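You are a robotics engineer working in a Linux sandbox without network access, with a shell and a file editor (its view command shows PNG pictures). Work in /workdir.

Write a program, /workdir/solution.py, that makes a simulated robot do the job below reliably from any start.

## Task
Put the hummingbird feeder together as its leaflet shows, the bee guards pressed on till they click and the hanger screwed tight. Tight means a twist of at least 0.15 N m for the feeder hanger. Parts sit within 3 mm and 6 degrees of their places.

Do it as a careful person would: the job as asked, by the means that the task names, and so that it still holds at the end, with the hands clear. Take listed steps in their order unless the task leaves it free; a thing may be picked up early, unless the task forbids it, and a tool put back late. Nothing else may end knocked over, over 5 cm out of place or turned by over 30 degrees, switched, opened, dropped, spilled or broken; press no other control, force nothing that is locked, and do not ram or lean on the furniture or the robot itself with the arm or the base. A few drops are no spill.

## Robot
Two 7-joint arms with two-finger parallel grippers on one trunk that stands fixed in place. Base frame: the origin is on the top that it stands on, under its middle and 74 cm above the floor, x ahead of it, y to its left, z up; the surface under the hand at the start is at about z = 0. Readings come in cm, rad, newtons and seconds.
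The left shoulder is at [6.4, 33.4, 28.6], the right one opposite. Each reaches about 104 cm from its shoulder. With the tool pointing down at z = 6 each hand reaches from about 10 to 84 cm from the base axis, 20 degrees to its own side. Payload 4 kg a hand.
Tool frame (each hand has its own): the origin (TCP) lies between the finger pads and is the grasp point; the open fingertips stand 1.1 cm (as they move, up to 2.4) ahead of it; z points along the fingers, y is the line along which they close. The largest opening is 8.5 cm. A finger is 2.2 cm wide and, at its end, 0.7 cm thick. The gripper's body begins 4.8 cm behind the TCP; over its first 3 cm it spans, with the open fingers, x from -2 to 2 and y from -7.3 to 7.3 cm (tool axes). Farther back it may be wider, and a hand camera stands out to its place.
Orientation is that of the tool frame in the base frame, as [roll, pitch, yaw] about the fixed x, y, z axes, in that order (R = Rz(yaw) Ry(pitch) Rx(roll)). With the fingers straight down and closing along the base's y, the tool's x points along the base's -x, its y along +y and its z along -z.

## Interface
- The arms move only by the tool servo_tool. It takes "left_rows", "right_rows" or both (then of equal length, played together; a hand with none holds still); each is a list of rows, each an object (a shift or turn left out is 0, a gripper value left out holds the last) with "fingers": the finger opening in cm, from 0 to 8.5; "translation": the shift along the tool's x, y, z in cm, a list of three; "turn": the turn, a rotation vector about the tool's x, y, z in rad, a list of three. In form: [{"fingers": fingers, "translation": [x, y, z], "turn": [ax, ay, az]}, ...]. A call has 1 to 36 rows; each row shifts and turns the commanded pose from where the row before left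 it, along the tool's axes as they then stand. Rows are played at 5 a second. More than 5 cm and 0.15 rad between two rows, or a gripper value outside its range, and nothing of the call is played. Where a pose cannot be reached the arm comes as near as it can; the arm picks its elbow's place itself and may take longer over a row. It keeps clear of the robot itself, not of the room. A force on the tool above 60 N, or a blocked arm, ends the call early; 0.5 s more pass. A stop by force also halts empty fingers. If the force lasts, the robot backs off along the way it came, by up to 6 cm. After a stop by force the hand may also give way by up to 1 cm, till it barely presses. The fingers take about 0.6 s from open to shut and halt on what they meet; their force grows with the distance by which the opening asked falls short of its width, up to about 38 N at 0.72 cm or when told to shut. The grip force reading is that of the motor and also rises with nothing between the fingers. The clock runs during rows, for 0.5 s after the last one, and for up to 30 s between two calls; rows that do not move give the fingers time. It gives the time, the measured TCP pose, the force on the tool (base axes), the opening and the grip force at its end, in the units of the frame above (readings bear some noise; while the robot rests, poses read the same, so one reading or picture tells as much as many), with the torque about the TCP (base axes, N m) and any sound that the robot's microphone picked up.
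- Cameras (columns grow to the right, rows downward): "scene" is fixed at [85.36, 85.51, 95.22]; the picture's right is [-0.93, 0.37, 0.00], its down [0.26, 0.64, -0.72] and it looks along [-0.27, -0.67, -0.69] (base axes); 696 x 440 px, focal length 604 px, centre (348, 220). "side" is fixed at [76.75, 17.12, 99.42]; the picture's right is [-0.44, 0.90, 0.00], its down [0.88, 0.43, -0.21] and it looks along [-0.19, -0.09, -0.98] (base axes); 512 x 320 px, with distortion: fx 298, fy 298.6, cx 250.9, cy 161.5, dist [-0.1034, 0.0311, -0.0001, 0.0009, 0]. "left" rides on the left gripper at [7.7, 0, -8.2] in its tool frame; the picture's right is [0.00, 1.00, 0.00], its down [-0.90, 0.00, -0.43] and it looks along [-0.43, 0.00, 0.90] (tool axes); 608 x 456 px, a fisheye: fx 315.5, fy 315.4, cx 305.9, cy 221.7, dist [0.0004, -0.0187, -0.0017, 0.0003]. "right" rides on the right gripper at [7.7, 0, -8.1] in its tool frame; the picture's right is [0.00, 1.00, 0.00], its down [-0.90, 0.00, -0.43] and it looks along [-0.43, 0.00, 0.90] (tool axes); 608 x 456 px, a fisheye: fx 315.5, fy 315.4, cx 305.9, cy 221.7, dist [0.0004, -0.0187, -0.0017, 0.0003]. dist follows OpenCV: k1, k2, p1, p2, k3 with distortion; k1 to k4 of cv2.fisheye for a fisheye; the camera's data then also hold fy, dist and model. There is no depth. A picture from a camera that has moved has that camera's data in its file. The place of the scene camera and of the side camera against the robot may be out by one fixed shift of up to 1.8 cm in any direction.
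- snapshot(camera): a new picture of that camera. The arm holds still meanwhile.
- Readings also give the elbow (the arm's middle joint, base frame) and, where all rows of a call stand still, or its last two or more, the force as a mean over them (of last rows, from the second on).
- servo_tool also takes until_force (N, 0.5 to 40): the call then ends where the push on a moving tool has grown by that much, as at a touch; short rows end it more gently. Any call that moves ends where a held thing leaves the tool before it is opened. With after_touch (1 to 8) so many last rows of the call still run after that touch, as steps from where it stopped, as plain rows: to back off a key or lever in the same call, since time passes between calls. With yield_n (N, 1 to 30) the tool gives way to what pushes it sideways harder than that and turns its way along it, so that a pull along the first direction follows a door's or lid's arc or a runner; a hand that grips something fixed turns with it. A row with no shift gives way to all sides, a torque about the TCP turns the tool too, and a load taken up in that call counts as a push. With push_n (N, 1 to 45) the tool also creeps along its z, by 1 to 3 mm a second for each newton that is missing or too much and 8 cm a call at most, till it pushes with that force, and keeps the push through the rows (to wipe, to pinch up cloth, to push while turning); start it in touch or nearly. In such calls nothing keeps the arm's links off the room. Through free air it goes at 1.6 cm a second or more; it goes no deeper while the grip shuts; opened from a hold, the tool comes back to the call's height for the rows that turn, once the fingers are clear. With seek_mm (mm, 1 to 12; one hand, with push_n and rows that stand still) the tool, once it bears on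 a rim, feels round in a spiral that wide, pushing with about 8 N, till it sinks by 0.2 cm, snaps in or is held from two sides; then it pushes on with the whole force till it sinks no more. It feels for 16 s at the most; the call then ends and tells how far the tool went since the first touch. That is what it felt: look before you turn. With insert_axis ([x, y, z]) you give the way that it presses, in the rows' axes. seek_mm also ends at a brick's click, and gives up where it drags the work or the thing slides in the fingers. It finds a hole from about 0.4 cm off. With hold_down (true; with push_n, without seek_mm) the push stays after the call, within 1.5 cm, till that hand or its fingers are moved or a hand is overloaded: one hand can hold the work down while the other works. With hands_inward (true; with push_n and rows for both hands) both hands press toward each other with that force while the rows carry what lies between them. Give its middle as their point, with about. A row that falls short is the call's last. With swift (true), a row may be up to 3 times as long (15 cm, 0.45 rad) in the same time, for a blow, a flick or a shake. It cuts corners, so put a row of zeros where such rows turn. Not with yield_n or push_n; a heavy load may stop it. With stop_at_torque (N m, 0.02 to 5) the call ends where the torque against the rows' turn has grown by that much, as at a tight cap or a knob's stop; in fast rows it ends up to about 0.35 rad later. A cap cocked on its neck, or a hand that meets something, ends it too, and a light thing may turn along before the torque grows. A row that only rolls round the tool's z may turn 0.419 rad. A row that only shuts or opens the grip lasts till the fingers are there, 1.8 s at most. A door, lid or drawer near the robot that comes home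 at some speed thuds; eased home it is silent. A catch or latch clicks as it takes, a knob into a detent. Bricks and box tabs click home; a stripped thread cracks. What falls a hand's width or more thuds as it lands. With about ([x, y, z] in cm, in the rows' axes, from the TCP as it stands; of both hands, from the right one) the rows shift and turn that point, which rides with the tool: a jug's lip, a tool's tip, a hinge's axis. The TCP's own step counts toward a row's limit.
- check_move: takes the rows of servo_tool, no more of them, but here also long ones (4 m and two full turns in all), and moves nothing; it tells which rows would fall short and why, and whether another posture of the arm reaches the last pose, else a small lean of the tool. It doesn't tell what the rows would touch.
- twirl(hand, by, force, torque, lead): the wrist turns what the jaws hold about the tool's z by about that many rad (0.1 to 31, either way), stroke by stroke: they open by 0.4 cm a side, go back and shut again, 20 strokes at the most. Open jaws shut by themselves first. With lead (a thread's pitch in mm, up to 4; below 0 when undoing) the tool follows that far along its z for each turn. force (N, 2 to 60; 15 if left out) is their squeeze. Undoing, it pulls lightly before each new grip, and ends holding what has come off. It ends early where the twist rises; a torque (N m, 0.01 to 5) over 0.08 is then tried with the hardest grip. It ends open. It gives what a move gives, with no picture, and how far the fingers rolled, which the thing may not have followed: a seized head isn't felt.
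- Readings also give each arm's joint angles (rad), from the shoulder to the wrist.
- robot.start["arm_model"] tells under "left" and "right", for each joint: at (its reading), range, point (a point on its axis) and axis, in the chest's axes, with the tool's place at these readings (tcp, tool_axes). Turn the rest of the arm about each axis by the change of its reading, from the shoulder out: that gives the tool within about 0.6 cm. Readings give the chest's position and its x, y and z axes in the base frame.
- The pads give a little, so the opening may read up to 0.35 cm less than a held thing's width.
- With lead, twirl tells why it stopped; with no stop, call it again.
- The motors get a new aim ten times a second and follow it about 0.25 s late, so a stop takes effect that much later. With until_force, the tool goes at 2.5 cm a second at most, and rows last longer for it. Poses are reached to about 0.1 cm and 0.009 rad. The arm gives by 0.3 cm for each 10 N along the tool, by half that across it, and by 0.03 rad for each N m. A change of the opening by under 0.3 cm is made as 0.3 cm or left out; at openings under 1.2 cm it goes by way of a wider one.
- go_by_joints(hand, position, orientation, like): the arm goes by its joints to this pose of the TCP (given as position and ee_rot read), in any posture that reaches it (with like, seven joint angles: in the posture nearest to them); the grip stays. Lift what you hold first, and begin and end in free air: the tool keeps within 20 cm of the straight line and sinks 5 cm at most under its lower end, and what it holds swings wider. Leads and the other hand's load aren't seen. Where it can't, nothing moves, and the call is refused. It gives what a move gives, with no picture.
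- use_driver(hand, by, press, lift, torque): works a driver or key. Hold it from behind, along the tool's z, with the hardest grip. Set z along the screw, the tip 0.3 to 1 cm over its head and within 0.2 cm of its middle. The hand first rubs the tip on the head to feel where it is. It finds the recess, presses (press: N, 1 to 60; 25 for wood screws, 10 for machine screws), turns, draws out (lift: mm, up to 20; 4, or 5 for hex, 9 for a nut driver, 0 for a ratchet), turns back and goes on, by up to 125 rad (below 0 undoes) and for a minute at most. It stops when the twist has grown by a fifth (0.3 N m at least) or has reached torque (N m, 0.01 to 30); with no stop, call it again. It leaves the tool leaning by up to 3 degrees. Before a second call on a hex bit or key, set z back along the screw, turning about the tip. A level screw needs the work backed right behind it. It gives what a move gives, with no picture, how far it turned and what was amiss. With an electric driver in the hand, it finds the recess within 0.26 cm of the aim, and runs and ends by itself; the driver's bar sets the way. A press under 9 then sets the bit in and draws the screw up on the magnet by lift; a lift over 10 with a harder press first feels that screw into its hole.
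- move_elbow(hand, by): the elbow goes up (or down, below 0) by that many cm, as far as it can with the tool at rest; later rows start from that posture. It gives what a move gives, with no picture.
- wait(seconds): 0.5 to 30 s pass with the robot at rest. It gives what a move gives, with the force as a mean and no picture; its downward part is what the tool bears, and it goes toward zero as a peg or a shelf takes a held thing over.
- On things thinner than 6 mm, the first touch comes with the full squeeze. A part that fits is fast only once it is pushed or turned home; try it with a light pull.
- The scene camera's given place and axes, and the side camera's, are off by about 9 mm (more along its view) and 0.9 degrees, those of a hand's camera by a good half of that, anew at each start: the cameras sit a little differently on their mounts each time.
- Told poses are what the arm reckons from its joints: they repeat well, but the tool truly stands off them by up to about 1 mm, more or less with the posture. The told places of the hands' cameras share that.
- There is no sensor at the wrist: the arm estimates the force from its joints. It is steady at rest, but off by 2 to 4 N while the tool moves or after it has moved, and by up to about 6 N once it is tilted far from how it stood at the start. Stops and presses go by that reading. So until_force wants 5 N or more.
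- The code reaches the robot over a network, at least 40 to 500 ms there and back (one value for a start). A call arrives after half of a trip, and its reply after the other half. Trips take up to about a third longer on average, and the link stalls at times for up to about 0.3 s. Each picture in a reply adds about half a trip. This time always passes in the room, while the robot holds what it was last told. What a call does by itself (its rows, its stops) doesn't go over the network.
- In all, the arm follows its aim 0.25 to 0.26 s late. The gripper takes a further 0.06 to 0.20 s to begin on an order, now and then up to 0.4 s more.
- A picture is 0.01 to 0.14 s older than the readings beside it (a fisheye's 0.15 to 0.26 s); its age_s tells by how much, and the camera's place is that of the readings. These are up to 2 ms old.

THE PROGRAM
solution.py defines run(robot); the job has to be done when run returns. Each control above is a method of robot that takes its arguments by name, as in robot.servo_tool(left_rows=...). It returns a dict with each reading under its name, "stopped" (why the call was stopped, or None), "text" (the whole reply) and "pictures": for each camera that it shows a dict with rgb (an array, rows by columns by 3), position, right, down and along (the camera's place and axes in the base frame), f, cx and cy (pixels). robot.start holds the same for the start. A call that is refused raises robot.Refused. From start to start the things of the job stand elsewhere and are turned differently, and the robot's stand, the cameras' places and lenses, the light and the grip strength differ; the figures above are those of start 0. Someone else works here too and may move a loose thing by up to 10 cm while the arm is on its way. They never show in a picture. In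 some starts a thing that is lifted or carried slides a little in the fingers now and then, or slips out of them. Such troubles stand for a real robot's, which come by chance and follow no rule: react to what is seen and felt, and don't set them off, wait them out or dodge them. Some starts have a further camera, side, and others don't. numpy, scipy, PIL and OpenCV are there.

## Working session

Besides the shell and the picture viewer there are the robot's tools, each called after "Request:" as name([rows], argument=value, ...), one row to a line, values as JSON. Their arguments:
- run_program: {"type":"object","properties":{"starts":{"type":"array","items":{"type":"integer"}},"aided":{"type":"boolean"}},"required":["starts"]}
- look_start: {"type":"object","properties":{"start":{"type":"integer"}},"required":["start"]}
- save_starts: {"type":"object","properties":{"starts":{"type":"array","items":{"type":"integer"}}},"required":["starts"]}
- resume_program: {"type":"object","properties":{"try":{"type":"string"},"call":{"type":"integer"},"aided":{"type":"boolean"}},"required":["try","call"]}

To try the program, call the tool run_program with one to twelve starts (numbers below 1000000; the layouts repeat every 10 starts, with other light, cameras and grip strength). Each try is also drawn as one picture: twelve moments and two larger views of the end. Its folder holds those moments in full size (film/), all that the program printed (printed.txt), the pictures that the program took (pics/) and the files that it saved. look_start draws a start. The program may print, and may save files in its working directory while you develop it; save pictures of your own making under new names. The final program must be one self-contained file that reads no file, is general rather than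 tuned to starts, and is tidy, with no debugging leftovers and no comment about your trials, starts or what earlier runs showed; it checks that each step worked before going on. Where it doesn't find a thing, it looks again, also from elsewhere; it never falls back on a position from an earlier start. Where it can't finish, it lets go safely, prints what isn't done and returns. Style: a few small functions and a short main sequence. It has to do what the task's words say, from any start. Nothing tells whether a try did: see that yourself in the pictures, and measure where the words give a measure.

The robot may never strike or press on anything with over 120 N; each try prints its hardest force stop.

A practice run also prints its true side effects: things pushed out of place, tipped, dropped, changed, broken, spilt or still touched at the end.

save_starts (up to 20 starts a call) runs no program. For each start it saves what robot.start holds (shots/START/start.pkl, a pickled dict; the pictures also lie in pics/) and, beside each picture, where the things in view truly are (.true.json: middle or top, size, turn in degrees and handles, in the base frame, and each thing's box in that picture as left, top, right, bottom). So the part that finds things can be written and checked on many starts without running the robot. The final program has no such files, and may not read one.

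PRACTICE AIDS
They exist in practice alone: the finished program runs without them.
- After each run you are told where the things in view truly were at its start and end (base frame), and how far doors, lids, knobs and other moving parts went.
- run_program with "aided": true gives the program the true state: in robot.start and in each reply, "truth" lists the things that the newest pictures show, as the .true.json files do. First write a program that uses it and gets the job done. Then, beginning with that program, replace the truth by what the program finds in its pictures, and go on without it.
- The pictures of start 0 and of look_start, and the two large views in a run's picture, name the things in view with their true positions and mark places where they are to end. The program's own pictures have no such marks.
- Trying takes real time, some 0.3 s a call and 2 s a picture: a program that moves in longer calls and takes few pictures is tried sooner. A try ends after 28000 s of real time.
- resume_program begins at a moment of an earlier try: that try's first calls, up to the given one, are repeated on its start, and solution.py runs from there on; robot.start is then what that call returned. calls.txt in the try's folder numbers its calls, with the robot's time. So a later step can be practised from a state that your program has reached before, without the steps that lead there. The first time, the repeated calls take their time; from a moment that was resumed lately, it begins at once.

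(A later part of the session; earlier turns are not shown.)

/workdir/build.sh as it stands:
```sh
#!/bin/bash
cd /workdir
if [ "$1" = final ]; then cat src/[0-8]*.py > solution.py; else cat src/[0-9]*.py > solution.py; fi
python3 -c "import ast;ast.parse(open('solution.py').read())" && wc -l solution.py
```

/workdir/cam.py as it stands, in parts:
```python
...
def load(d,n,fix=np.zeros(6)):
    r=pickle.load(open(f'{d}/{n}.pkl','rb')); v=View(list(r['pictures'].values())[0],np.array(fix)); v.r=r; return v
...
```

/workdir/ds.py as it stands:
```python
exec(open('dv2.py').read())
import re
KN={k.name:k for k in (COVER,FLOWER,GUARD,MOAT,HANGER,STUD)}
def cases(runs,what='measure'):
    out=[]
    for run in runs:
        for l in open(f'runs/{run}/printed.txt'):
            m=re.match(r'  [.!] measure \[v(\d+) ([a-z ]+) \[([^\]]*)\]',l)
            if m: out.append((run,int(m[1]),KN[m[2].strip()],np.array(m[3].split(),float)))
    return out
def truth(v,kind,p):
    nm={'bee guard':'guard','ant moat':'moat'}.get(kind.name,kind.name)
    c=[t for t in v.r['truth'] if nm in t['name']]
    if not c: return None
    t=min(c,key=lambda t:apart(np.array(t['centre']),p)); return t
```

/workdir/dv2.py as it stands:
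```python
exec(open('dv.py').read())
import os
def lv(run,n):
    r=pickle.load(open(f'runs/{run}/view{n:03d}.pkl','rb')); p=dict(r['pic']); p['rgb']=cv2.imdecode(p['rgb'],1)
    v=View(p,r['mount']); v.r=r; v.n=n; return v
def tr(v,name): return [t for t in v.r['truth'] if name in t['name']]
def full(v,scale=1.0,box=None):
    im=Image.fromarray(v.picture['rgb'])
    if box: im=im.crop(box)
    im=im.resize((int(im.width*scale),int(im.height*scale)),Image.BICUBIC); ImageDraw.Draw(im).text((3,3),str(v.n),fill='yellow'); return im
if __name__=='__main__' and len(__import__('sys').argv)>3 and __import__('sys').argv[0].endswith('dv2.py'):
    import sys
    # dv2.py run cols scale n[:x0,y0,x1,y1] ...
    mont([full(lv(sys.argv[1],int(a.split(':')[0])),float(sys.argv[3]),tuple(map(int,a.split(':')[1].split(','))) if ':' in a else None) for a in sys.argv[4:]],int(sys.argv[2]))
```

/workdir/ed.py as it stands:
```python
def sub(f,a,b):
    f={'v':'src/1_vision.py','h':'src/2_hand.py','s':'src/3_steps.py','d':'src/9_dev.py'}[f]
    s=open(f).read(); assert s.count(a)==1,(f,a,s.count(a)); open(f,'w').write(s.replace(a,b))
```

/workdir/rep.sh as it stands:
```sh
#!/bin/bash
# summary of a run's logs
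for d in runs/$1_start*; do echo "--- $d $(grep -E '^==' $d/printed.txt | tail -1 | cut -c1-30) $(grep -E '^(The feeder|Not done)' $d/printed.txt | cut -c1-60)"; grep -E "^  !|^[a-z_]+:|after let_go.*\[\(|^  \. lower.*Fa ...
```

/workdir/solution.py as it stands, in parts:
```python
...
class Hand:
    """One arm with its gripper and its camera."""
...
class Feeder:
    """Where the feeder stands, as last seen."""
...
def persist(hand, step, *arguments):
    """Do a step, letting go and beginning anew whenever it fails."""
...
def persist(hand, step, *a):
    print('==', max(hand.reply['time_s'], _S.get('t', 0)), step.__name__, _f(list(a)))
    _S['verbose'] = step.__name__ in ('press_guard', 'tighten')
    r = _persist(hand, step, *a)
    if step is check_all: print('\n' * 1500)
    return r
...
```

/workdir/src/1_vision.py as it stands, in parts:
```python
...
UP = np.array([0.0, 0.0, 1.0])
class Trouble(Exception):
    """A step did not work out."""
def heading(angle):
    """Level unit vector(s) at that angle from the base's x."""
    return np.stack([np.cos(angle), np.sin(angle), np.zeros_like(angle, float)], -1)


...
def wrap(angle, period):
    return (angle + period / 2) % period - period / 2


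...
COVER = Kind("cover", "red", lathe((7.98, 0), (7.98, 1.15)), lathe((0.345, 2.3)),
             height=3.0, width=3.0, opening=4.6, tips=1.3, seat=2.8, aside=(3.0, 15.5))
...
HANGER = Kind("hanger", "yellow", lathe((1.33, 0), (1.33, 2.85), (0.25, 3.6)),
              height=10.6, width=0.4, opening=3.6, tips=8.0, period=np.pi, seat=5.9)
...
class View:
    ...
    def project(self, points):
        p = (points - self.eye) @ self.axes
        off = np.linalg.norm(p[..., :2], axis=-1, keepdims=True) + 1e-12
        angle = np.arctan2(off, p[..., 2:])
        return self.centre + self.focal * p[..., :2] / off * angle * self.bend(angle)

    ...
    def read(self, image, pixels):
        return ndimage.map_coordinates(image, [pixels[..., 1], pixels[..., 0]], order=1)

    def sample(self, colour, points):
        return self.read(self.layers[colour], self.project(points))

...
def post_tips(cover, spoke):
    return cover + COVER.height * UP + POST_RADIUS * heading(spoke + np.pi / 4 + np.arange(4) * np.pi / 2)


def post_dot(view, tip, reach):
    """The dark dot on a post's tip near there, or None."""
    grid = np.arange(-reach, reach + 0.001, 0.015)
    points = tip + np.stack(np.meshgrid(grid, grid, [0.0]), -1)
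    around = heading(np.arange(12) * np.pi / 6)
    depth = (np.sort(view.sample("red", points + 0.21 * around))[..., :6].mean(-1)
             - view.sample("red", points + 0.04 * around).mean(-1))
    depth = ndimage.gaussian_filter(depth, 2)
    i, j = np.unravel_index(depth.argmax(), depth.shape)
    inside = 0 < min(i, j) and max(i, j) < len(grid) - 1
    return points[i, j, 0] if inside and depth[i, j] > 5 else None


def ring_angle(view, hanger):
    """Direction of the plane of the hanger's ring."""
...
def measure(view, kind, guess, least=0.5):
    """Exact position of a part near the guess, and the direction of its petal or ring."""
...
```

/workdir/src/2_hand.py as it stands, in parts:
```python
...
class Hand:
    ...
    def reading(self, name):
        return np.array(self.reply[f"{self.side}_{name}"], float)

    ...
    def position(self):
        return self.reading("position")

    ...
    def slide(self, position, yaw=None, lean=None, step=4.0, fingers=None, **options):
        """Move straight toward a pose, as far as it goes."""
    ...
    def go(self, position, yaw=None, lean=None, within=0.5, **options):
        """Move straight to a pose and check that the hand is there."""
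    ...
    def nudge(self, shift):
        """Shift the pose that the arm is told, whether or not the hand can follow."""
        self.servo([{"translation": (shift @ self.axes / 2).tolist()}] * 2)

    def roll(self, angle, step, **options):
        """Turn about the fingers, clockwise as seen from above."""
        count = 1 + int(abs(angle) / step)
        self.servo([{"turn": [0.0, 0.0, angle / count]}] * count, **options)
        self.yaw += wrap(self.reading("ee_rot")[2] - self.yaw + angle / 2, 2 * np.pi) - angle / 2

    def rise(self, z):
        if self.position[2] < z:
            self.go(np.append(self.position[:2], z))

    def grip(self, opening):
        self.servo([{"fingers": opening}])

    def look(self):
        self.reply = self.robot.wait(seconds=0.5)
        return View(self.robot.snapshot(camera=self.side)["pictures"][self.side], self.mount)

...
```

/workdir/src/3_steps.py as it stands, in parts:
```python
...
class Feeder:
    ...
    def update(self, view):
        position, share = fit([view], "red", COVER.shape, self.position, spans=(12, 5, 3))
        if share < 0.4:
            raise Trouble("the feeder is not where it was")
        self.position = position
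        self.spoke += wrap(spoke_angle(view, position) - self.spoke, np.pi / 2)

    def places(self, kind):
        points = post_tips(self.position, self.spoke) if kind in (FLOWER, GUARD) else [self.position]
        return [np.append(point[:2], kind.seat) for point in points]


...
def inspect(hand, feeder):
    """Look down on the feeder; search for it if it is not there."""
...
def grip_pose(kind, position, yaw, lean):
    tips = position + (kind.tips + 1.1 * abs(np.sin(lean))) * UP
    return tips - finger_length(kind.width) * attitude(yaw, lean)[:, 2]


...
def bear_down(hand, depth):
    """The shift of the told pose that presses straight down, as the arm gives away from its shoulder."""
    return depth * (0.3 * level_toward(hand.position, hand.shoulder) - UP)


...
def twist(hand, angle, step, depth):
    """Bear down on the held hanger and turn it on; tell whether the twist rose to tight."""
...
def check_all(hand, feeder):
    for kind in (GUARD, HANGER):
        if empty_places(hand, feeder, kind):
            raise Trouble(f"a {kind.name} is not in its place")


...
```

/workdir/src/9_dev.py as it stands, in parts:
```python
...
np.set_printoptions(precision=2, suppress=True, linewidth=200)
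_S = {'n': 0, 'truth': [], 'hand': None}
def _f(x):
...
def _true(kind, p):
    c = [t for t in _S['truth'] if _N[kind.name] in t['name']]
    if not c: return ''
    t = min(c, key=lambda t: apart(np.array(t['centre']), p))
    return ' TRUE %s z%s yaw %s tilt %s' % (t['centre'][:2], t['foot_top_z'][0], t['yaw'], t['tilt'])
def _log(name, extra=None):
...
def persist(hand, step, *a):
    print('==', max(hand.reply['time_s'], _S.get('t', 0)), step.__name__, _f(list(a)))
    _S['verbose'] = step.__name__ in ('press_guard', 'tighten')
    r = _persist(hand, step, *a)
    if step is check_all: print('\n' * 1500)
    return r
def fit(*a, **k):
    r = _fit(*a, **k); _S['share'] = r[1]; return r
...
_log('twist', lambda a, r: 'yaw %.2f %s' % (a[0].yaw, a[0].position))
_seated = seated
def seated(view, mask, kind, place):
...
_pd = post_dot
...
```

```bash
cd /workdir; cat src/3_steps.py
```

```text
# ------------------------------------------------------------- finding things

class Feeder:
    """Where the feeder stands, as last seen."""

    def __init__(self):
        self.position = None    # of the cover's underside, once it is on
        self.spoke = 0.0

    def update(self, view):
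        position, share = fit([view], "red", COVER.shape, self.position, spans=(12, 5, 3))
        if share < 0.4:
            raise Trouble("the feeder is not where it was")
        self.position = position
        self.spoke += wrap(spoke_angle(view, position) - self.spoke, np.pi / 2)

    def places(self, kind):
        points = post_tips(self.position, self.spoke) if kind in (FLOWER, GUARD) else [self.position]
        return [np.append(point[:2], kind.seat) for point in points]


def survey(hand):
    """Pictures of this hand's side of the table, from other places after each failure."""
    x = (40.0, 46.0, 37.0)[hand.failures % 3]
    sides = np.array([26.0, 14.0, 2.0]) - (0.0, 5.0)[hand.failures % 2]
    hand.ready()
    views = []
    for y in sides:
        hand.go([x, y * hand.outward, 28.0], 0.0, -0.3, fingers=8.5)
        views.append(hand.look())
    return views


def choose(hand, found, kind):
    if not found:
        raise Trouble(f"no {kind.name} is in sight")
    return found[hand.failures % len(found)]


def calibrate(hand, height):
    """Find how the camera really sits on the hand, from the dots on the posts of the cover."""
    cover = choose(hand, agree(survey(hand), COVER, height), COVER)
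    views, marks, spoke = [], [], None
    for shift, yaw, lean in (((0, 0, 16), 0, 0), ((0, -2, 10), 1.5, 0), ((-2, 8, 10), 0, -0.4),
                             ((0, 2, 10), -1.5, 0), ((-3, -8, 10), 0, 0)):
        hand.go(cover + shift, yaw, lean)
        view = hand.look()
        rough, _ = match(view, view.mask("red"), COVER.shape, cover, 30)
        seen, share = fit([view], "red", COVER.shape, rough, free=3, spans=(12, 8, 4, 2))
        if share < 0.4:
            raise Trouble("the cover is not where it was")
        angle = spoke_angle(view, seen)
        spoke = angle if spoke is None else spoke + wrap(angle - spoke, np.pi / 2)
        dots = [post_dot(view, tip, 0.4) for tip in post_tips(seen, spoke)]
        marks += [(view, post, view.project(dot)) for post, dot in enumerate(dots) if dot is not None]
        views.append(view)

    def misses(unknown):
        for view in views:
            view.remount(unknown[:6])
        tips = post_tips(unknown[6:9], unknown[9])
        return np.concatenate([view.project(tips[post]) - pixel for view, post, pixel in marks]
                              + [unknown[:3] / 3, unknown[3:6] / 0.03])

    rough = least_squares(misses, [*np.zeros(6), *cover, spoke])
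    best = least_squares(misses, rough.x, loss="cauchy", f_scale=0.5)
    errors = np.linalg.norm(best.fun[:-6].reshape(-1, 2), axis=1)
    if np.sum(errors < 1.2) < 13 or abs(best.x[8] - height) > 0.35:
        raise Trouble("the cover's posts are not seen clearly")
    hand.mount = best.x[:6]


def find_basin(views):
    """The stud that has the basin's rim round it."""
    rims = [(sum(fit([view], "white", BASIN_RIM, stud)[1] for view in views), *stud) for stud in agree(views, STUD, 0.0)]
    if not rims or max(rims)[0] < 1.0:
        raise Trouble("no basin is in sight")
    return np.array(max(rims)[1:])


def stud_top(view, guess):
    rough, score = match(view, view.mask("yellow"), STUD.shape, guess * [1, 1, 0], 10)
    if score < 0.5:
        raise Trouble("the basin's stud is not where it was")
    return fit([view], "yellow", STUD_END, rough, spans=(3, 2, 2))[0] + STUD.height * UP


def inspect(hand, feeder):
    """Look down on the feeder; search for it if it is not there."""
    for search in (False, True):
        if search:
            feeder.position = choose(hand, agree(survey(hand), COVER, COVER.seat), COVER)
        hand.rise(CLEAR + 2.0)
        hand.go(np.append(feeder.position[:2], 21.0), 0.0, 0.0)
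        view = hand.look()
        try:
            feeder.update(view)
            return view
        except Trouble:
            if search:
                raise


def empty_places(hand, feeder, kind):
    view = inspect(hand, feeder)
    mask = ~view.mask("red") if kind is FLOWER else view.mask(kind.colour)
    return [index for index, place in enumerate(feeder.places(kind)) if not seated(view, mask, kind, place)]


def seated(view, mask, kind, place):
    position, score = match(view, mask, kind.shape, place, 8)
    return score > 0.5 and apart(position, place) < 0.6


# --------------------------------------------------------- taking and placing

def grip_pose(kind, position, yaw, lean):
    tips = position + (kind.tips + 1.1 * abs(np.sin(lean))) * UP
    return tips - finger_length(kind.width) * attitude(yaw, lean)[:, 2]


def best_grip(kind, position, turn, obstacles):
    """The yaw and lean that keep the gripper clear of the obstacles and of the leaflet behind them."""
    points = np.concatenate([np.empty((0, 3)), *obstacles])
    foot = min([*points[:, 0], position[0] - kind.radius]) - 2.8
    points = np.vstack([points, [(foot - z / 2, position[1] + y, z) for z in range(27) for y in range(-15, 16)]])
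    half = kind.opening / 2
    # boxes from the fingers to the camera: middle and half depth in x, half width in y, end in z
    boxes = np.array([(0, 1.1, half + 1.1, 2.5), (0, 2, half + 4, -1.3), (0, 2, 7, -4),
                      (0, 4.2, 4.5, -6.5), (7, 3.5, 3, -5.5)]).T[..., None]

    def clearance(yaw, lean):
        x, y, z = ((points - grip_pose(kind, position, yaw, lean)) @ attitude(yaw, lean)).T
        return np.max([abs(x - boxes[0]) - boxes[1], abs(y) - boxes[2], z - boxes[3]], axis=0).min()

    first = wrap(turn + (np.pi / 2 if kind is FLOWER else 0), kind.period)
    grips = [(yaw, lean) for yaw in first + kind.period * np.arange(-8, 9) if abs(yaw) < 1.65
             for lean in ((0.0,) if kind in (COVER, HANGER) else (0.0, -0.25, 0.25, -0.4, 0.4))]
    yaw, lean = max(grips, key=lambda grip: min(clearance(*grip), 0.8) - abs(grip[1]) - 0.1 * abs(grip[0]))
    if clearance(yaw, lean) < 0:
        raise Trouble(f"there is no room to take the {kind.name}")
    return yaw, lean


def take(hand, kind, guess, obstacles):
    """Pick a part up from the table, looking at it again as the hand comes nearer."""
    hand.go(guess + ([1.0, 0.0, 16.0] if kind is HANGER else [-2.0, 0.0, 15.0]), 0.0, 0.0, fingers=kind.opening)
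    view = hand.look()
    rough, _ = match(view, view.mask(kind.colour), kind.shape, guess, 12)
    position, turn = measure(view, kind, rough)
    yaw, lean = best_grip(kind, position, turn, obstacles)
    back = -attitude(yaw, lean)[:, 2]
    goal = grip_pose(kind, position, yaw, lean)
    hand.go(goal + (CLEAR - kind.tips) / back[2] * back, yaw, lean)
    hand.go(goal + 3.5 * back, until_force=15)
    position, turn = measure(hand.look(), kind, position)
    goal = grip_pose(kind, position, yaw, lean)
    if apart(hand.position, goal + 3.5 * back) > 0.3:
        hand.go(goal + 3.5 * back)
    hand.go(goal, within=0.15, step=0.5, until_force=10)
    hand.grip(0.0)
    hand.load = Load(kind, np.append(goal, [yaw, lean]), (position - hand.position) @ hand.axes, turn - yaw)
    check_hold(hand, hand.look(), 0.35)
    hand.go(goal + CLEAR / back[2] * back, step=2.0)


def check_hold(hand, view, allowed):
    """See that the part is still in the fingers as it was, and note just how it sits."""
    load = hand.load
    if abs(hand.reading("width") - load.kind.width) > 0.25:
        raise Trouble(f"the {load.kind.name} is not in the fingers")
    expected = hand.position + hand.axes @ load.offset
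    position, turn = measure(view, load.kind, expected, least=0.35)
    if apart(position, expected) > allowed:
        raise Trouble(f"the {load.kind.name} has shifted in the fingers")
    load.offset, load.turn = (position - hand.position) @ hand.axes, turn - hand.yaw


def bring(hand, place, z, yaw=None, **options):
    """Move so that the held part comes over a place, its underside at that height."""
    yaw = hand.yaw if yaw is None else yaw
    hand.go(np.append(place[:2], z) - attitude(yaw, hand.lean) @ hand.load.offset, yaw, step=3.0, **options)


def lower(hand, tip):
    """Feel the held part down over the post or stud with that tip; tell whether it went down."""
    bring(hand, tip, STUD.height + 1.0)
    bring(hand, tip, tip[2] + 0.5, within=0.06)
    goal = hand.position - (tip[2] + 0.5 - hand.load.kind.seat) * UP
    for _ in range(2):
        hand.slide(goal - 0.2 * UP, step=0.25, until_force=6)
        if hand.position[2] < goal[2] + 0.25:
            break
    return hand.position[2] < goal[2] + 0.4


def put_on(hand, place, yaw, find_tip):
    """Carry the held part to its place and set it on; where it is blocked, look again and try close by."""
    kind = hand.load.kind
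    beside = place - kind.aside[0] * heading(yaw) - kind.aside[1] * heading(yaw + np.pi / 2)
    bring(hand, beside, CLEAR, yaw)
    for offset in [np.zeros(3), np.zeros(3), *0.13 * heading(yaw + np.arange(4) * np.pi / 2)]:
        bring(hand, beside, STUD.height + 1.2)
        view = hand.look()
        check_hold(hand, view, 0.2)
        tip = find_tip(view) + offset
        if lower(hand, tip):
            if kind is COVER:
                stud_top(hand.look(), tip)
            hand.load = None
            hand.grip(kind.opening)
            return tip
        bring(hand, tip, STUD.height + 1.2)
    raise Trouble(f"the {kind.name} does not go down")


# ------------------------------------------------------------------ the steps

def put_cover(hand, feeder):
    if feeder.position is None:
        views = survey(hand)
        basin = find_basin(views)
        take(hand, COVER, choose(hand, agree(views, COVER, 0.0), COVER), [])
        tip = put_on(hand, basin, 0.0, lambda view: stud_top(view, basin))
        feeder.position = np.append(tip[:2], COVER.seat)
    if apart(stud_top(inspect(hand, feeder), feeder.position), feeder.position) > 0.4:
        raise Trouble("the cover is not on the stud")


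def put_all(hand, feeder, kind):
    """Fill the places for one kind of part, looking after each whether it sits."""

    def find_tip(view):
        feeder.update(view)
        if kind not in (FLOWER, GUARD):
            return stud_top(view, feeder.position)
        tip = post_dot(view, post_tips(feeder.position, feeder.spoke)[empty[0]], 0.35)
        if tip is None:
            raise Trouble("the post's tip is not seen")
        return tip

    empty = empty_places(hand, feeder, kind)
    while empty:
        views = survey(hand)
        loose = {other: [p for p in agree(views, other, 0.0) if apart(p, feeder.position) > 8] for other in LOOSE}
        guess = choose(hand, loose[kind], kind)
        obstacles = [p + (HANGER_ROOM if other is HANGER else other.shape)
                     for other in LOOSE for p in loose[other] if p is not guess]
        take(hand, kind, guess, obstacles + [feeder.position + FEEDER_ROOM])
        swing = wrap(feeder.spoke - hand.load.turn - hand.yaw, 2 * np.pi / 5) if kind is FLOWER else 0.0
        put_on(hand, feeder.places(kind)[empty[0]], hand.yaw + swing, find_tip)
        hand.rise(hand.position[2] + 5.0)
        before, empty = empty, empty_places(hand, feeder, kind)
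        if len(empty) >= len(before):
            raise Trouble(f"the {kind.name} does not sit in its place")


def level_toward(start, end):
    return unit((end - start) * [1, 1, 0])


def bear_down(hand, depth):
    """The shift of the told pose that presses straight down, as the arm gives away from its shoulder."""
    return depth * (0.3 * level_toward(hand.position, hand.shoulder) - UP)


def press_guard(hand, feeder, index):
    """Press a guard home with the shut fingertips, a little toward the feeder's middle."""
    view = inspect(hand, feeder)
    guard, _ = measure(view, GUARD, feeder.places(GUARD)[index])
    touch = guard + (GUARD.height + finger_length(0.0)) * UP
    inward = level_toward(guard, feeder.position)
    hand.go(touch + 2.5 * UP, fingers=0.0)
    free, told, hand.clicked = hand.reading("wrist_force"), np.zeros(3), False
    hand.slide(touch - 0.5 * UP, step=0.3, until_force=5)
    force = hand.reading("wrist_force") - free
    while not hand.clicked and force[2] < 46 and told[2] > -4 and abs(hand.position[2] - touch[2]) < 0.7:
        sideways = (force + 0.1 * force[2] * inward) * [1, 1, 0]
        shift = bear_down(hand, 0.4) + 0.02 * inward + 0.015 * sideways
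        hand.nudge(shift)
        told += shift
        force = hand.reading("wrist_force") - free
    hand.nudge(-told)
    if not hand.clicked:
        raise Trouble("a bee guard did not click")


def twist(hand, angle, step, depth):
    """Bear down on the held hanger and turn it on; tell whether the twist rose to tight."""
    push = bear_down(hand, depth)
    hand.nudge(push)
    hand.roll(angle, step, stop_at_torque=0.19)
    if hand.reply["stopped"]:
        return "torque" in hand.reply["stopped"]
    hand.nudge(-push)
    return False


def tighten(hand, feeder):
    """Screw the hanger down by half turns, pressing the feeder on the table so that it stays."""
    view = inspect(hand, feeder)
    hanger = feeder.places(HANGER)[0]
    yaw = wrap(ring_angle(view, measure(view, HANGER, hanger)[0]) - 0.4, np.pi) + 0.4
    goal = grip_pose(HANGER, hanger, yaw, 0.0)
    hand.go(goal + 4.0 * UP, yaw, fingers=HANGER.opening)
    hand.go(goal, within=0.15, until_force=10)
    for half_turn in range(12):
        depth = 1.1 if half_turn < 8 else 1.5
        hand.grip(0.0)
        if abs(hand.reading("width") - HANGER.width) > 0.25:
            raise Trouble("the hanger's ring is not in the fingers")
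        for _ in range(6):
            # the torque reading wanders in fast turns, so slow ones have to confirm a stop
            if twist(hand, hand.yaw + 1.6, 0.3, depth) and all(twist(hand, 0.3, 0.05, depth) for _ in range(3)):
                hand.grip(HANGER.opening)
                hand.rise(goal[2] + 5.0)
                return
            if hand.yaw < -1.0:
                break
        hand.grip(HANGER.opening)
        hand.roll(-np.pi, 0.4)
        hand.go(goal, within=0.15)
    raise Trouble("the hanger does not come tight")


def check_all(hand, feeder):
    for kind in (GUARD, HANGER):
        if empty_places(hand, feeder, kind):
            raise Trouble(f"a {kind.name} is not in its place")


def persist(hand, step, *arguments):
    """Do a step, letting go and beginning anew whenever it fails."""
    for hand.failures in range(12):
        try:
            step(hand, *arguments)
            return True
        except (Trouble, hand.robot.Refused) as trouble:
            print(f"{step.__name__}: {trouble}")
            hand.let_go()
    return False


def run(robot):
    left, right, feeder = Hand(robot, "left"), Hand(robot, "right"), Feeder()
    steps = [
        ("right camera calibrated", right, calibrate, 0.0),
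        ("cover on the basin", right, put_cover, feeder),
        ("right arm out of the way", right, Hand.park),
        ("left camera calibrated", left, calibrate, COVER.seat),
        ("flowers on the posts", left, put_all, feeder, FLOWER),
        ("bee guards on the posts", left, put_all, feeder, GUARD),
        *[(f"bee guard {index + 1} pressed home", left, press_guard, feeder, index) for index in range(4)],
        ("ant moat on the stud", left, put_all, feeder, MOAT),
        ("hanger on the stud", left, put_all, feeder, HANGER),
        ("hanger screwed tight", left, tighten, feeder),
        ("last check", left, check_all, feeder),
    ]
    for number, (_, *step) in enumerate(steps):
        if not persist(*step):
            print("Not done:", "; ".join(name for name, *_ in steps[number:]))
            return
    print("The feeder is put together.")
```

```bash
cd /workdir; ls runs | tail -20; d=$(ls -d runs/018_start10*); grep -n "tighten" $d/printed.txt | head; awk '/tighten/,0' $d/printed.txt | grep -v '^$' | cut -c1-170 | head -70; grep -n "" $d/calls.txt | tail -5
```

```text
012_start5
013_start5
014_start5
015_start11
015_start14
016_start10
016_start11
016_start12
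016_start13
016_start14
016_start16
017_start10
018_start10
018_start15
018_start17
018_start18
018_start19
018_start21
018_start22
018_start23
269:== 877.2 tighten [F]
== 877.2 tighten [F]
    > 879.0 l [48.53 -3.53 20.99] F [1.4 0.  1.4] T [-0.01  0.14 -0.01] w 3.59  
  . inspect [L F] -> v114 [48.5  -3.54  2.8 ] spoke -21.5 share 0.94 TRUE [48.6, -3.6] z2.8 yaw 69.0 tilt 0
  . measure [v114 hanger [48.5  -3.54  5.9 ]] -> [[48.45 -3.59  5.9 ] 1.54] share 0.86 TRUE [48.5, -3.7] z5.9 yaw 88.0 tilt 0
    > 884.7 l [48.52 -3.53 20.43] F [ 2.6 -0.9  1.3] T [0.11 0.46 0.  ] w 3.59  
    > 887.3 l [48.48 -3.54 16.28] F [0.8 0.  2.5] T [ 0.22  0.19 -0.05] w 3.59  
    > 888.8 l [48.49 -3.55 16.3 ] F [ 0.4 -1.9  2.2] T [0.2  0.04 0.03] w 0.39  
    > 890.1 l [48.47 -3.54 16.29] F [ 0.8 -1.1 17.3] T [0.41 0.28 0.03] w 0.39  
    > 893.8 l [48.45 -3.63 16.28] F [ 3.4 -2.  15.3] T [0.   0.36 0.05] w 0.39  
    > 895.2 l [48.48 -3.54 16.28] F [1.8 0.3 0.9] T [-0.18  0.41 -0.15] w 0.39  
  . twist [L 3.14 0.30 1.10] -> False yaw -1.60 [48.48 -3.54 16.28]
    > 896.7 l [48.48 -3.55 16.27] F [ 1.  -0.5  0.2] T [0.1  0.16 0.01] w 3.59  
    > 900.1 l [48.46 -3.63 16.33] F [1.  0.4 1.2] T [-0.09  0.01 -0.08] w 3.59  
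    > 901.2 l [48.55 -3.5  16.33] F [ 2.3 -0.9  1. ] T [ 0.06  0.15 -0.13] w 3.59  
    > 902.9 l [48.54 -3.5  16.28] F [1.  0.1 1.7] T [-0.13  0.12 -0.07] w 0.39  
    > 904.2 l [48.52 -3.46 16.28] F [ 2.9 -2.5 15.7] T [ 0.13  0.18 -0.15] w 0.39  
    > 905.6 l [48.55 -3.43 16.29] F [1.5 0.  1.9] T [0.12 0.25 0.07] w 0.39 stopped in row 3 (left hand): the torque grew by the amount asked; the commanded pose is now t
  . twist [L 3.15 0.30 1.10] -> True yaw 1.34 [48.55 -3.43 16.29]
    > 907.0 l [48.52 -3.41 16.29] F [ 2.6 -1.  18.8] T [ 0.38  0.44 -0.03] w 0.39  
    > 909.7 l [48.52 -3.41 16.28] F [ 1.2  0.2 18.3] T [0.22 0.   0.03] w 0.39  
    > 911.2 l [48.52 -3.45 16.29] F [0.9 1.1 1.6] T [0.03 0.02 0.15] w 0.39  
  . twist [L 0.30 0.05 1.10] -> False yaw 1.04 [48.52 -3.45 16.29]
    > 912.5 l [48.5  -3.42 16.28] F [ 1.3  0.6 18. ] T [0.01 0.3  0.23] w 0.39  
    > 915.3 l [48.51 -3.42 16.24] F [ 2.9 -0.1 18.2] T [-0.23  0.01  0.13] w 0.39  
    > 916.7 l [48.5  -3.47 16.26] F [-0.1  1.5  2.3] T [-0.44 -0.02  0.  ] w 0.39  
  . twist [L 2.64 0.30 1.10] -> False yaw -1.59 [48.5  -3.47 16.26]
    > 918.2 l [48.51 -3.49 16.25] F [1.  0.1 0.3] T [ 0.04  0.11 -0.15] w 3.59  
    > 922.1 l [48.57 -3.4  16.26] F [ 1.1 -0.8  1.4] T [-0.02 -0.01  0.16] w 3.59  
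    > 923.3 l [48.5  -3.51 16.34] F [ 1.2 -0.2  1.2] T [0.06 0.06 0.2 ] w 3.59  
    > 925.6 l [48.5  -3.59 16.37] F [2.2 0.7 1.2] T [ 0.25  0.32 -0.12] w 0.39  
    > 926.9 l [48.47 -3.59 16.36] F [ 3.1 -1.4 18.1] T [ 0.46  0.41 -0.09] w 0.39  
    > 928.3 l [48.4  -3.57 16.34] F [-0.2  1.7  1.7] T [-0.15  0.05 -0.13] w 0.39 stopped in row 3 (left hand): the torque grew by the amount asked; the commanded pose is
  . twist [L 3.15 0.30 1.10] -> True yaw 1.22 [48.4  -3.57 16.34]
    > 929.7 l [48.41 -3.54 16.32] F [ 0.2  1.3 18.6] T [-0.03  0.28 -0.16] w 0.39  
    > 931.2 l [48.38 -3.56 16.33] F [ 1.  -0.3  1.7] T [ 0.29  0.34 -0.19] w 0.39 stopped in row 3 (left hand): the torque grew by the amount asked; the commanded pose is
  . twist [L 0.30 0.05 1.10] -> True yaw 1.14 [48.38 -3.56 16.33]
    > 932.6 l [48.37 -3.53 16.32] F [ 1.8 -2.6 17.4] T [ 0.44  0.49 -0.17] w 0.39  
    > 934.0 l [48.36 -3.46 16.32] F [-0.2  1.3  2.4] T [ 0.19  0.05 -0.08] w 0.39 stopped in row 3 (left hand): the torque grew by the amount asked; the commanded pose is
  . twist [L 0.30 0.05 1.10] -> True yaw 1.09 [48.36 -3.46 16.32]
    > 935.4 l [48.35 -3.49 16.32] F [ 1.9  0.6 17.8] T [ 0.33  0.25 -0.04] w 0.39  
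    > 937.6 l [48.34 -3.48 16.31] F [ 0.5 -0.2 18.5] T [ 0.55  0.05 -0.16] w 0.39  
    > 938.9 l [48.35 -3.49 16.32] F [-0.2 -0.3  3. ] T [ 0.38 -0.11 -0.1 ] w 0.39  
  . twist [L 0.30 0.05 1.10] -> False yaw 0.79 [48.35 -3.49 16.32]
    > 940.4 l [48.33 -3.47 16.31] F [ 1.  -1.7 19.3] T [ 0.46  0.07 -0.06] w 0.39  
    > 943.8 l [48.3  -3.4  16.31] F [1.8 1.6 3.2] T [-0.14  0.41  0.17] w 0.39 stopped in row 6 (left hand): the torque grew by the amount asked; the commanded pose is no
  . twist [L 2.39 0.30 1.10] -> True yaw -0.60 [48.3  -3.4  16.31]
    > 945.2 l [48.3  -3.39 16.29] F [ 1.5  1.4 18.2] T [-0.01  0.61  0.19] w 0.39  
    > 947.5 l [48.31 -3.39 16.29] F [ 2.1  1.2 16.1] T [-0.05  0.56 -0.03] w 0.39  
    > 948.9 l [48.31 -3.48 16.32] F [1.2 1.2 1.1] T [-0.47  0.07  0.02] w 0.39  
  . twist [L 0.30 0.05 1.10] -> False yaw -0.90 [48.31 -3.48 16.32]
    > 950.3 l [48.31 -3.41 16.27] F [ 1.5  2.1 17.7] T [-0.33  0.32 -0.08] w 0.39  
    > 952.4 l [48.31 -3.34 16.29] F [0.8 1.9 1.5] T [-0.28  0.47 -0.01] w 0.39 stopped in row 3 (left hand): the torque grew by the amount asked; the commanded pose is no
  . twist [L 0.70 0.30 1.10] -> True yaw -1.53 [48.31 -3.34 16.29]
    > 953.9 l [48.35 -3.37 16.27] F [ 3.2  1.8 17.7] T [-0.1   0.87 -0.02] w 0.39  
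    > 956.5 l [48.35 -3.4  16.27] F [ 2.9  2.4 18. ] T [0.   0.72 0.16] w 0.39  
    > 957.8 l [48.26 -3.47 16.28] F [0.9 1.5 1.8] T [-0.31  0.44  0.  ] w 0.39  
  . twist [L 0.30 0.05 1.10] -> False yaw -1.82 [48.26 -3.47 16.28]
    > 959.3 l [48.31 -3.38 16.3 ] F [1.  0.9 0.5] T [-0.17  0.1  -0.17] w 3.59  
    > 962.6 l [48.34 -3.48 16.27] F [0.8 2.2 0. ] T [-0.28  0.24  0.05] w 3.59  
    > 963.8 l [48.46 -3.45 16.37] F [2.1 0.5 1.3] T [ 0.02  0.36 -0.05] w 3.59  
    > 965.4 l [48.44 -3.45 16.33] F [0.7 1.1 1.2] T [0.04 0.37 0.05] w 0.39  
    > 966.8 l [48.43 -3.44 16.32] F [ 1.9 -0.2 17.9] T [0.27 0.56 0.08] w 0.39  
    > 970.0 l [48.43 -3.5  16.26] F [ 1.7  0.4 15. ] T [0.07 0.33 0.04] w 0.39  
    > 972.1 l [48.47 -3.45 16.28] F [ 1.1 -0.5  1.3] T [0.01 0.05 0.01] w 0.39  
  . twist [L 2.91 0.30 1.10] -> False yaw -1.60 [48.47 -3.45 16.28]
    > 974.5 l [48.47 -3.44 16.33] F [1.3 1.  0. ] T [-0.15  0.09  0.08] w 3.59  
    > 978.1 l [48.52 -3.46 16.34] F [0.6 0.  0.8] T [0.   0.03 0.01] w 3.59  
    > 979.3 l [48.47 -3.57 16.38] F [ 0.3 -0.5  0.1] T [-0.03  0.1  -0.15] w 3.59  
    > 980.9 l [48.44 -3.56 16.35] F [ 0.2 -0.6  0.5] T [ 0.05  0.22 -0.13] w 0.39  
    > 982.2 l [48.43 -3.53 16.34] F [ 2.  -3.3 17.5] T [ 0.35  0.51 -0.1 ] w 0.39  
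598:598 1010.7 s wait
599:599 1011.2 s snapshot
600:600 1012.6 s servo_tool
601:601 1014.0 s wait
602:602 1014.5 s snapshot
```

```bash
cd /workdir; cat > e1.py <<'EOF'
exec(open('ed.py').read())
s=open('src/3_steps.py').read()
a=s.index('def twist('); b=s.index('def check_all(')
new='''def twist(hand, feeder, angle, step, **options):
    """Bear down on the held hanger and turn it on; tell whether the turn was stopped."""
    push = bear_down(hand, 1.2)
    hand.nudge(push)
    hand.roll(angle, step, **options)
    if hand.reply["stopped"]:
        hand.slide(np.append(feeder.position[:2], hand.position[2]))
        return True
    hand.nudge(-push)
    return False


def is_tight(hand, feeder):
    """The torque reading wanders, but only a tight hanger drags the pressed feeder round on the table."""
    feeder.update(hand.look())
    spoke = feeder.spoke
    twist(hand, feeder, 0.25, 0.05)
    feeder.update(hand.look())
    return spoke - feeder.spoke > 0.1


def tighten(hand, feeder):
    """Screw the hanger down by half turns, pressing the feeder on the table so that it stays."""
    view = inspect(hand, feeder)
    hanger = feeder.places(HANGER)[0]
    yaw = wrap(ring_angle(view, measure(view, HANGER, hanger)[0]) - 0.4, np.pi) + 0.4
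    goal = grip_pose(HANGER, hanger, yaw, 0.0)
    hand.go(goal + 4.0 * UP, yaw, fingers=HANGER.opening)
    for _ in range(10):
        hand.go(np.append(feeder.position[:2], goal[2]), within=0.15, until_force=10)
        hand.grip(0.0)
        if abs(hand.reading("width") - HANGER.width) > 0.25:
            raise Trouble("the hanger's ring is not in the fingers")
        for _ in range(8):
            if twist(hand, feeder, hand.yaw + 1.6, 0.3, stop_at_torque=0.19) and is_tight(hand, feeder):
                hand.grip(HANGER.opening)
                hand.rise(goal[2] + 5.0)
                return
            if hand.yaw < -1.2:
                break
        hand.grip(HANGER.opening)
        hand.roll(-np.pi, 0.4)
    raise Trouble("the hanger does not come tight")


'''
open('src/3_steps.py','w').write(s[:a]+new+s[b:])
sub('v','''    around = heading(np.arange(12) * np.pi / 6)
    depth = (np.sort(view.sample("red", points + 0.21 * around))[..., :6].mean(-1)
             - view.sample("red", points + 0.04 * around).mean(-1))
    depth = ndimage.gaussian_filter(depth, 2)
''','''    around = heading(np.arange(12) * np.pi / 6)
    depth = (np.sort(view.read(image, view.project(points + 0.21 * around)))[..., :6].mean(-1)
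             - view.read(image, view.project(points + 0.04 * around)).mean(-1))
    depth = ndimage.gaussian_filter(depth, 2)
''')
sub('v','def post_dot(view, tip, reach):\n    """The dark dot on a post\'s tip near there, or None."""','def post_dot(view, image, tip, reach):\n    """The dot on a post\'s tip near there, which is dark in that image of the view, or None."""')
sub('s','post_dot(view, tip, 0.4) for','post_dot(view, view.layers["red"], tip, 0.4) for')
sub('s','post_dot(view, post_tips(','post_dot(view, view.rgb[0], post_tips(')
sub('d','''def post_dot(view, tip, reach):
    r = _pd(view, tip, reach)''','''def post_dot(view, image, tip, reach):
    r = _pd(view, image, tip, reach)''')
sub('d',"    if step is check_all: print('\\n' * 1500)\n","")
sub('d',"_S = {'n'","""_LOG = open('log.txt', 'w', buffering=1)
import builtins as _b
def print(*a):
    _b.print(*a, file=_LOG)
    if not str(a[0]).startswith((' ', '==')): _b.print(*a)
_S = {'n'""")
sub('d',"_seated = seated","_log('is_tight', lambda a, r: 'spoke %.1f share %.2f' % (np.degrees(a[1].spoke), _S['share']) + _true(COVER, a[1].position) + _true(HANGER, a[1].position))\n_seated = seated")
EOF
python3 e1.py; ./build.sh; ls runs/018_start10 | head -5; ls runs/018_start10 | wc -l; grep -n "87[5-9]\.[0-9] s" runs/018_start10/calls.txt
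```

```text
862 solution.py
calls.txt
film
film.png
pics
printed.txt
122
522:522 875.8 s servo_tool
523:523 877.2 s wait
524:524 877.6 s snapshot
525:525 879.0 s servo_tool
```

```bash
cd /workdir; sed -i 's#printed.txt#log.txt#g' rep.sh; grep -n printed ds.py dv*.py; python3 - <<'EOF'
import pickle
d=pickle.load(open('runs/018_start10/view114.pkl','rb')); print(d['mount'].tolist())
EOF
```

```text
ds.py:7:        for l in open(f'runs/{run}/printed.txt'):
[0.19605318289206528, -0.14423885686813437, 0.594100007753482, 0.014229093033790104, 0.004264418495009045, -0.002205111869324466]
```

```bash
cd /workdir; cat rep.sh; sed -i "s#open(f'runs/{run}/printed.txt')#open(f'runs/{run}/log.txt' if __import__('os').path.exists(f'runs/{run}/log.txt') else f'runs/{run}/printed.txt')#" ds.py
./build.sh; cat >> solution.py <<'EOF'

def run(robot):
    left, feeder = Hand(robot, "left"), Feeder()
    left.mount = np.array([0.19605318289206528, -0.14423885686813437, 0.594100007753482, 0.014229093033790104, 0.004264418495009045, -0.002205111869324466])
    feeder.position = np.array([48.5, -3.54, 2.8]); feeder.spoke = np.radians(-21.5)
    print(persist(left, tighten, feeder), persist(left, check_all, feeder))
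EOF
grep -n "def is_tight" solution.py
```

```text
#!/bin/bash
# summary of a run's logs
for d in runs/$1_start*; do echo "--- $d $(grep -E '^==' $d/log.txt | tail -1 | cut -c1-30) $(grep -E '^(The feeder|Not done)' $d/log.txt | cut -c1-60)"; grep -E "^  !|^[a-z_]+:|after let_go.*\[\(|^  \. lower.*False|Traceback" $d/log.txt | cut -c1-${2:-130}; done
862 solution.py
706:def is_tight(hand, feeder):
```

Request:
resume_program(try="018_start10", call=522, aided=true)

```text
start 10: the program ran to its end; ended at 1063 s after 116 calls; force stops 0; side effects: none; picture: runs/019_start10/film.png
truly, at the start (base frame, cm): nectar basin middle [48.4, -3.8, 3.4], turned 78.0 degrees; feeder cover middle [52.0, -30.0, 1.5], turned 67.0 degrees; feeder flower middle [61.4, 9.2, 0.5], turned 98.0 degrees; feeder flower middle [54.7, 10.4, 0.5], turned 92.0 degrees; feeder flower middle [47.1, 9.4, 0.5], turned 144.0 degrees; feeder flower middle [48.3, 19.5, 0.5], turned 160.0 degrees; ant moat middle [57.2, 28.9, 0.9], turned 92.0 degrees; bee guard middle [37.3, 3.4, 0.8], turned 86.0 degrees; bee guard middle [39.9, 22.0, 0.8], turned 94.0 degrees; bee guard middle [35.8, 13.3, 0.8], turned 87.0 degrees; bee guard middle [39.1, 14.6, 0.8], turned 77.0 degrees; feeder hanger middle [40.1, 28.3, 5.3], turned 86.0 degrees; feeder leaflet middle [21.2, 2.6, 13.3], turned 96.0 degrees
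truly, at the end (base frame, cm): nectar basin middle [49.0, -3.9, 3.4], turned 70.0 degrees; feeder cover middle [49.0, -3.9, 4.3], turned 60.0 degrees; feeder flower middle [44.1, -5.2, 4.5], turned 58.0 degrees; feeder flower middle [50.4, -8.9, 4.5], turned 60.0 degrees; feeder flower middle [47.8, 1.1, 4.5], turned 137.0 degrees; feeder flower middle [54.1, -2.7, 4.5], turned 131.0 degrees; ant moat middle [49.1, -3.9, 6.0], turned 83.0 degrees; bee guard middle [50.4, -8.9, 5.5], turned 77.0 degrees; bee guard middle [44.0, -5.2, 5.5], turned 86.0 degrees; bee guard middle [54.1, -2.6, 5.5], turned 78.0 degrees; bee guard middle [47.7, 1.1, 5.5], turned 69.0 degrees; feeder hanger middle [49.0, -3.9, 10.9], turned 67.0 degrees; feeder leaflet middle [21.2, 2.6, 13.3], turned 96.0 degrees; pulp cup middle [32.0, -56.2, 3.5], turned 90.0 degrees; juice cup middle [34.5, -66.8, 3.5], turned 90.0 degrees; juicer auger middle [15.5, -55.8, 3.5], turned 90.0 degrees
True True
```

```bash
cd /workdir; ls runs/019_start10 | head -8; grep -E "is_tight|twist|!" runs/019_start10/log.txt | cut -c1-200; tail -32 runs/019_start10/log.txt | cut -c1-150
```

```text
calls.txt
film
film.png
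log.txt
pics
printed.txt
solution.py
view001.pkl
  . twist [L F 3.17 0.30] -> True yaw 1.14 [48.51 -3.52 16.32]
  . twist [L F 0.25 0.05] -> False yaw 0.90 [48.53 -3.54 16.31]
  . is_tight [L F] -> False spoke -21.5 share 0.90 TRUE [48.6, -3.6] z2.8 yaw 68.0 tilt 0 TRUE [48.5, -3.7] z5.9 yaw 51.0 tilt 0
  . twist [L F 2.50 0.30] -> False yaw -1.60 [48.44 -3.59 16.24]
  . twist [L F 3.14 0.30] -> True yaw 0.53 [48.48 -3.61 16.32]
  . twist [L F 0.25 0.05] -> False yaw 0.28 [48.48 -3.59 16.31]
  . is_tight [L F] -> False spoke -20.3 share 0.89 TRUE [48.7, -3.6] z2.8 yaw 70.0 tilt 0 TRUE [48.6, -3.6] z5.8 yaw -164.0 tilt 0
  . twist [L F 1.88 0.30] -> True yaw -0.14 [48.62 -3.57 16.34]
  . twist [L F 0.25 0.05] -> False yaw -0.39 [48.66 -3.53 16.33]
  . is_tight [L F] -> False spoke -20.3 share 0.88 TRUE [48.8, -3.6] z2.8 yaw 70.0 tilt 0 TRUE [48.8, -3.6] z5.8 yaw 158.0 tilt 0
  . twist [L F 1.21 0.30] -> False yaw -1.60 [48.66 -3.5  16.28]
  . twist [L F 3.14 0.30] -> True yaw 1.47 [48.73 -3.44 16.29]
  . twist [L F 0.25 0.05] -> False yaw 1.22 [48.68 -3.48 16.28]
  . is_tight [L F] -> False spoke -19.2 share 0.89 TRUE [48.8, -3.6] z2.8 yaw 71.0 tilt 0 TRUE [48.7, -3.6] z5.8 yaw 70.0 tilt 0
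  . twist [L F 2.82 0.30] -> False yaw -1.60 [48.61 -3.55 16.23]
  . twist [L F 3.14 0.30] -> False yaw -1.60 [48.83 -3.65 16.28]
  . twist [L F 3.14 0.30] -> False yaw -1.60 [48.74 -3.56 16.29]
  . twist [L F 3.14 0.30] -> True yaw -0.19 [48.73 -3.56 16.24]
  . twist [L F 0.25 0.05] -> False yaw -0.44 [48.76 -3.61 16.26]
  . is_tight [L F] -> False spoke -25.5 share 0.85 TRUE [49.1, -3.7] z2.8 yaw 65.0 tilt 0 TRUE [49.0, -3.8] z5.6 yaw 155.0 tilt 0
  . twist [L F 1.16 0.30] -> False yaw -1.60 [48.71 -3.63 16.22]
  . twist [L F 3.14 0.30] -> True yaw 1.41 [49.05 -3.63 16.34]
  . twist [L F 0.25 0.05] -> False yaw 1.18 [48.95 -3.71 16.32]
  . is_tight [L F] -> True spoke -30.3 share 0.85 TRUE [49.0, -3.9] z2.8 yaw 60.0 tilt 0 TRUE [49.0, -3.9] z5.6 yaw 67.0 tilt 0
    > 1022.9 l [48.75 -3.54 16.23] F [ 0.7  3.  18.7] T [-0.13  0.19  0.  ] w 0.39  
    > 1024.3 l [48.76 -3.61 16.26] F [0.6 1.9 0.4] T [-0.26 -0.19  0.06] w 0.39  
  . twist [L F 0.25 0.05] -> False yaw -0.44 [48.76 -3.61 16.26]
  . is_tight [L F] -> False spoke -25.5 share 0.85 TRUE [49.1, -3.7] z2.8 yaw 65.0 tilt 0 TRUE [49.0, -3.8] z5.6 yaw 155.0 tilt 0
    > 1027.7 l [48.67 -3.61 16.23] F [ 1.2  0.4 18.2] T [0.15 0.35 0.15] w 0.39  
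    > 1029.6 l [48.68 -3.61 16.22] F [ 3.4 -1.3 18.6] T [0.33 0.17 0.26] w 0.39  
    > 1030.9 l [48.71 -3.63 16.22] F [1.4 1.1 2.4] T [-0.07  0.16  0.2 ] w 0.39  
  . twist [L F 1.16 0.30] -> False yaw -1.60 [48.71 -3.63 16.22]
    > 1032.4 l [48.71 -3.63 16.22] F [0.9 0.9 2.2] T [0.03 0.14 0.16] w 3.59  
    > 1035.8 l [48.71 -3.58 16.19] F [1.2 0.  0.3] T [0.04 0.16 0.07] w 3.59  
    > 1037.0 l [49.02 -3.68 16.43] F [ 1.2  1.5 -0.2] T [-0.24  0.16  0.03] w 3.59  
    > 1038.6 l [49.04 -3.66 16.37] F [1.6 1.1 1. ] T [-0.1   0.13  0.03] w 0.39  
    > 1040.0 l [49.06 -3.62 16.34] F [ 2.6 -0.6 18.9] T [0.06 0.18 0.  ] w 0.39  
    > 1041.2 l [49.07 -3.59 16.33] F [1.5 1.5 1.4] T [0.07 0.4  0.04] w 0.39 stopped in row 2 (left hand): the torque grew by the amount asked; the co
    > 1042.3 l [49.05 -3.63 16.34] F [1.8 1.7 1.4] T [0.11 0.22 0.04] w 0.39  
  . twist [L F 3.14 0.30] -> True yaw 1.41 [49.05 -3.63 16.34]
    > 1046.0 l [49.03 -3.6  16.34] F [ 5.2 -1.1 20.5] T [0.18 0.32 0.05] w 0.39  
    > 1048.3 l [48.75 -3.6  16.33] F [-1.4  0.8 20. ] T [-0.16  0.49  0.56] w 0.39  
    > 1049.7 l [48.95 -3.71 16.32] F [-1.6  0.9  0. ] T [-0.3   0.08  0.25] w 0.39  
  . twist [L F 0.25 0.05] -> False yaw 1.18 [48.95 -3.71 16.32]
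  . is_tight [L F] -> True spoke -30.3 share 0.85 TRUE [49.0, -3.9] z2.8 yaw 60.0 tilt 0 TRUE [49.0, -3.9] z5.6 yaw 67.0 tilt 0
    > 1053.4 l [49.   -3.67 16.32] F [ 0.3 -0.2  0.4] T [-0.18 -0.03  0.22] w 3.59  
    > 1054.8 l [48.95 -3.65 21.37] F [0.4 0.5 0.1] T [-0.06 -0.03  0.03] w 3.59  
== 1054.8 check_all [F]
  . inspect [L F] -> v14 [48.94 -3.86  2.8 ] spoke -30.3 share 0.97 TRUE [49.0, -3.9] z2.8 yaw 60.0 tilt 0
  . seated v14 bee guard True score 0.98 off 0.07  TRUE [54.1, -2.6] z4.7 yaw 78.0 tilt 0
  . seated v14 bee guard True score 0.96 off 0.08  TRUE [47.7, 1.1] z4.7 yaw 69.0 tilt 0
  . seated v14 bee guard True score 0.79 off 0.09  TRUE [44.0, -5.2] z4.7 yaw 86.0 tilt 0
  . seated v14 bee guard True score 0.97 off 0.08  TRUE [50.4, -8.9] z4.7 yaw 77.0 tilt 0
  . inspect [L F] -> v15 [48.97 -3.88  2.8 ] spoke -30.3 share 0.96 TRUE [49.0, -3.9] z2.8 yaw 60.0 tilt 0
  . seated v15 hanger True score 0.72 off 0.15  TRUE [49.0, -3.9] z5.6 yaw 67.0 tilt 0
True True
```

```bash
cd /workdir; ./build.sh
```

```text
862 solution.py
```

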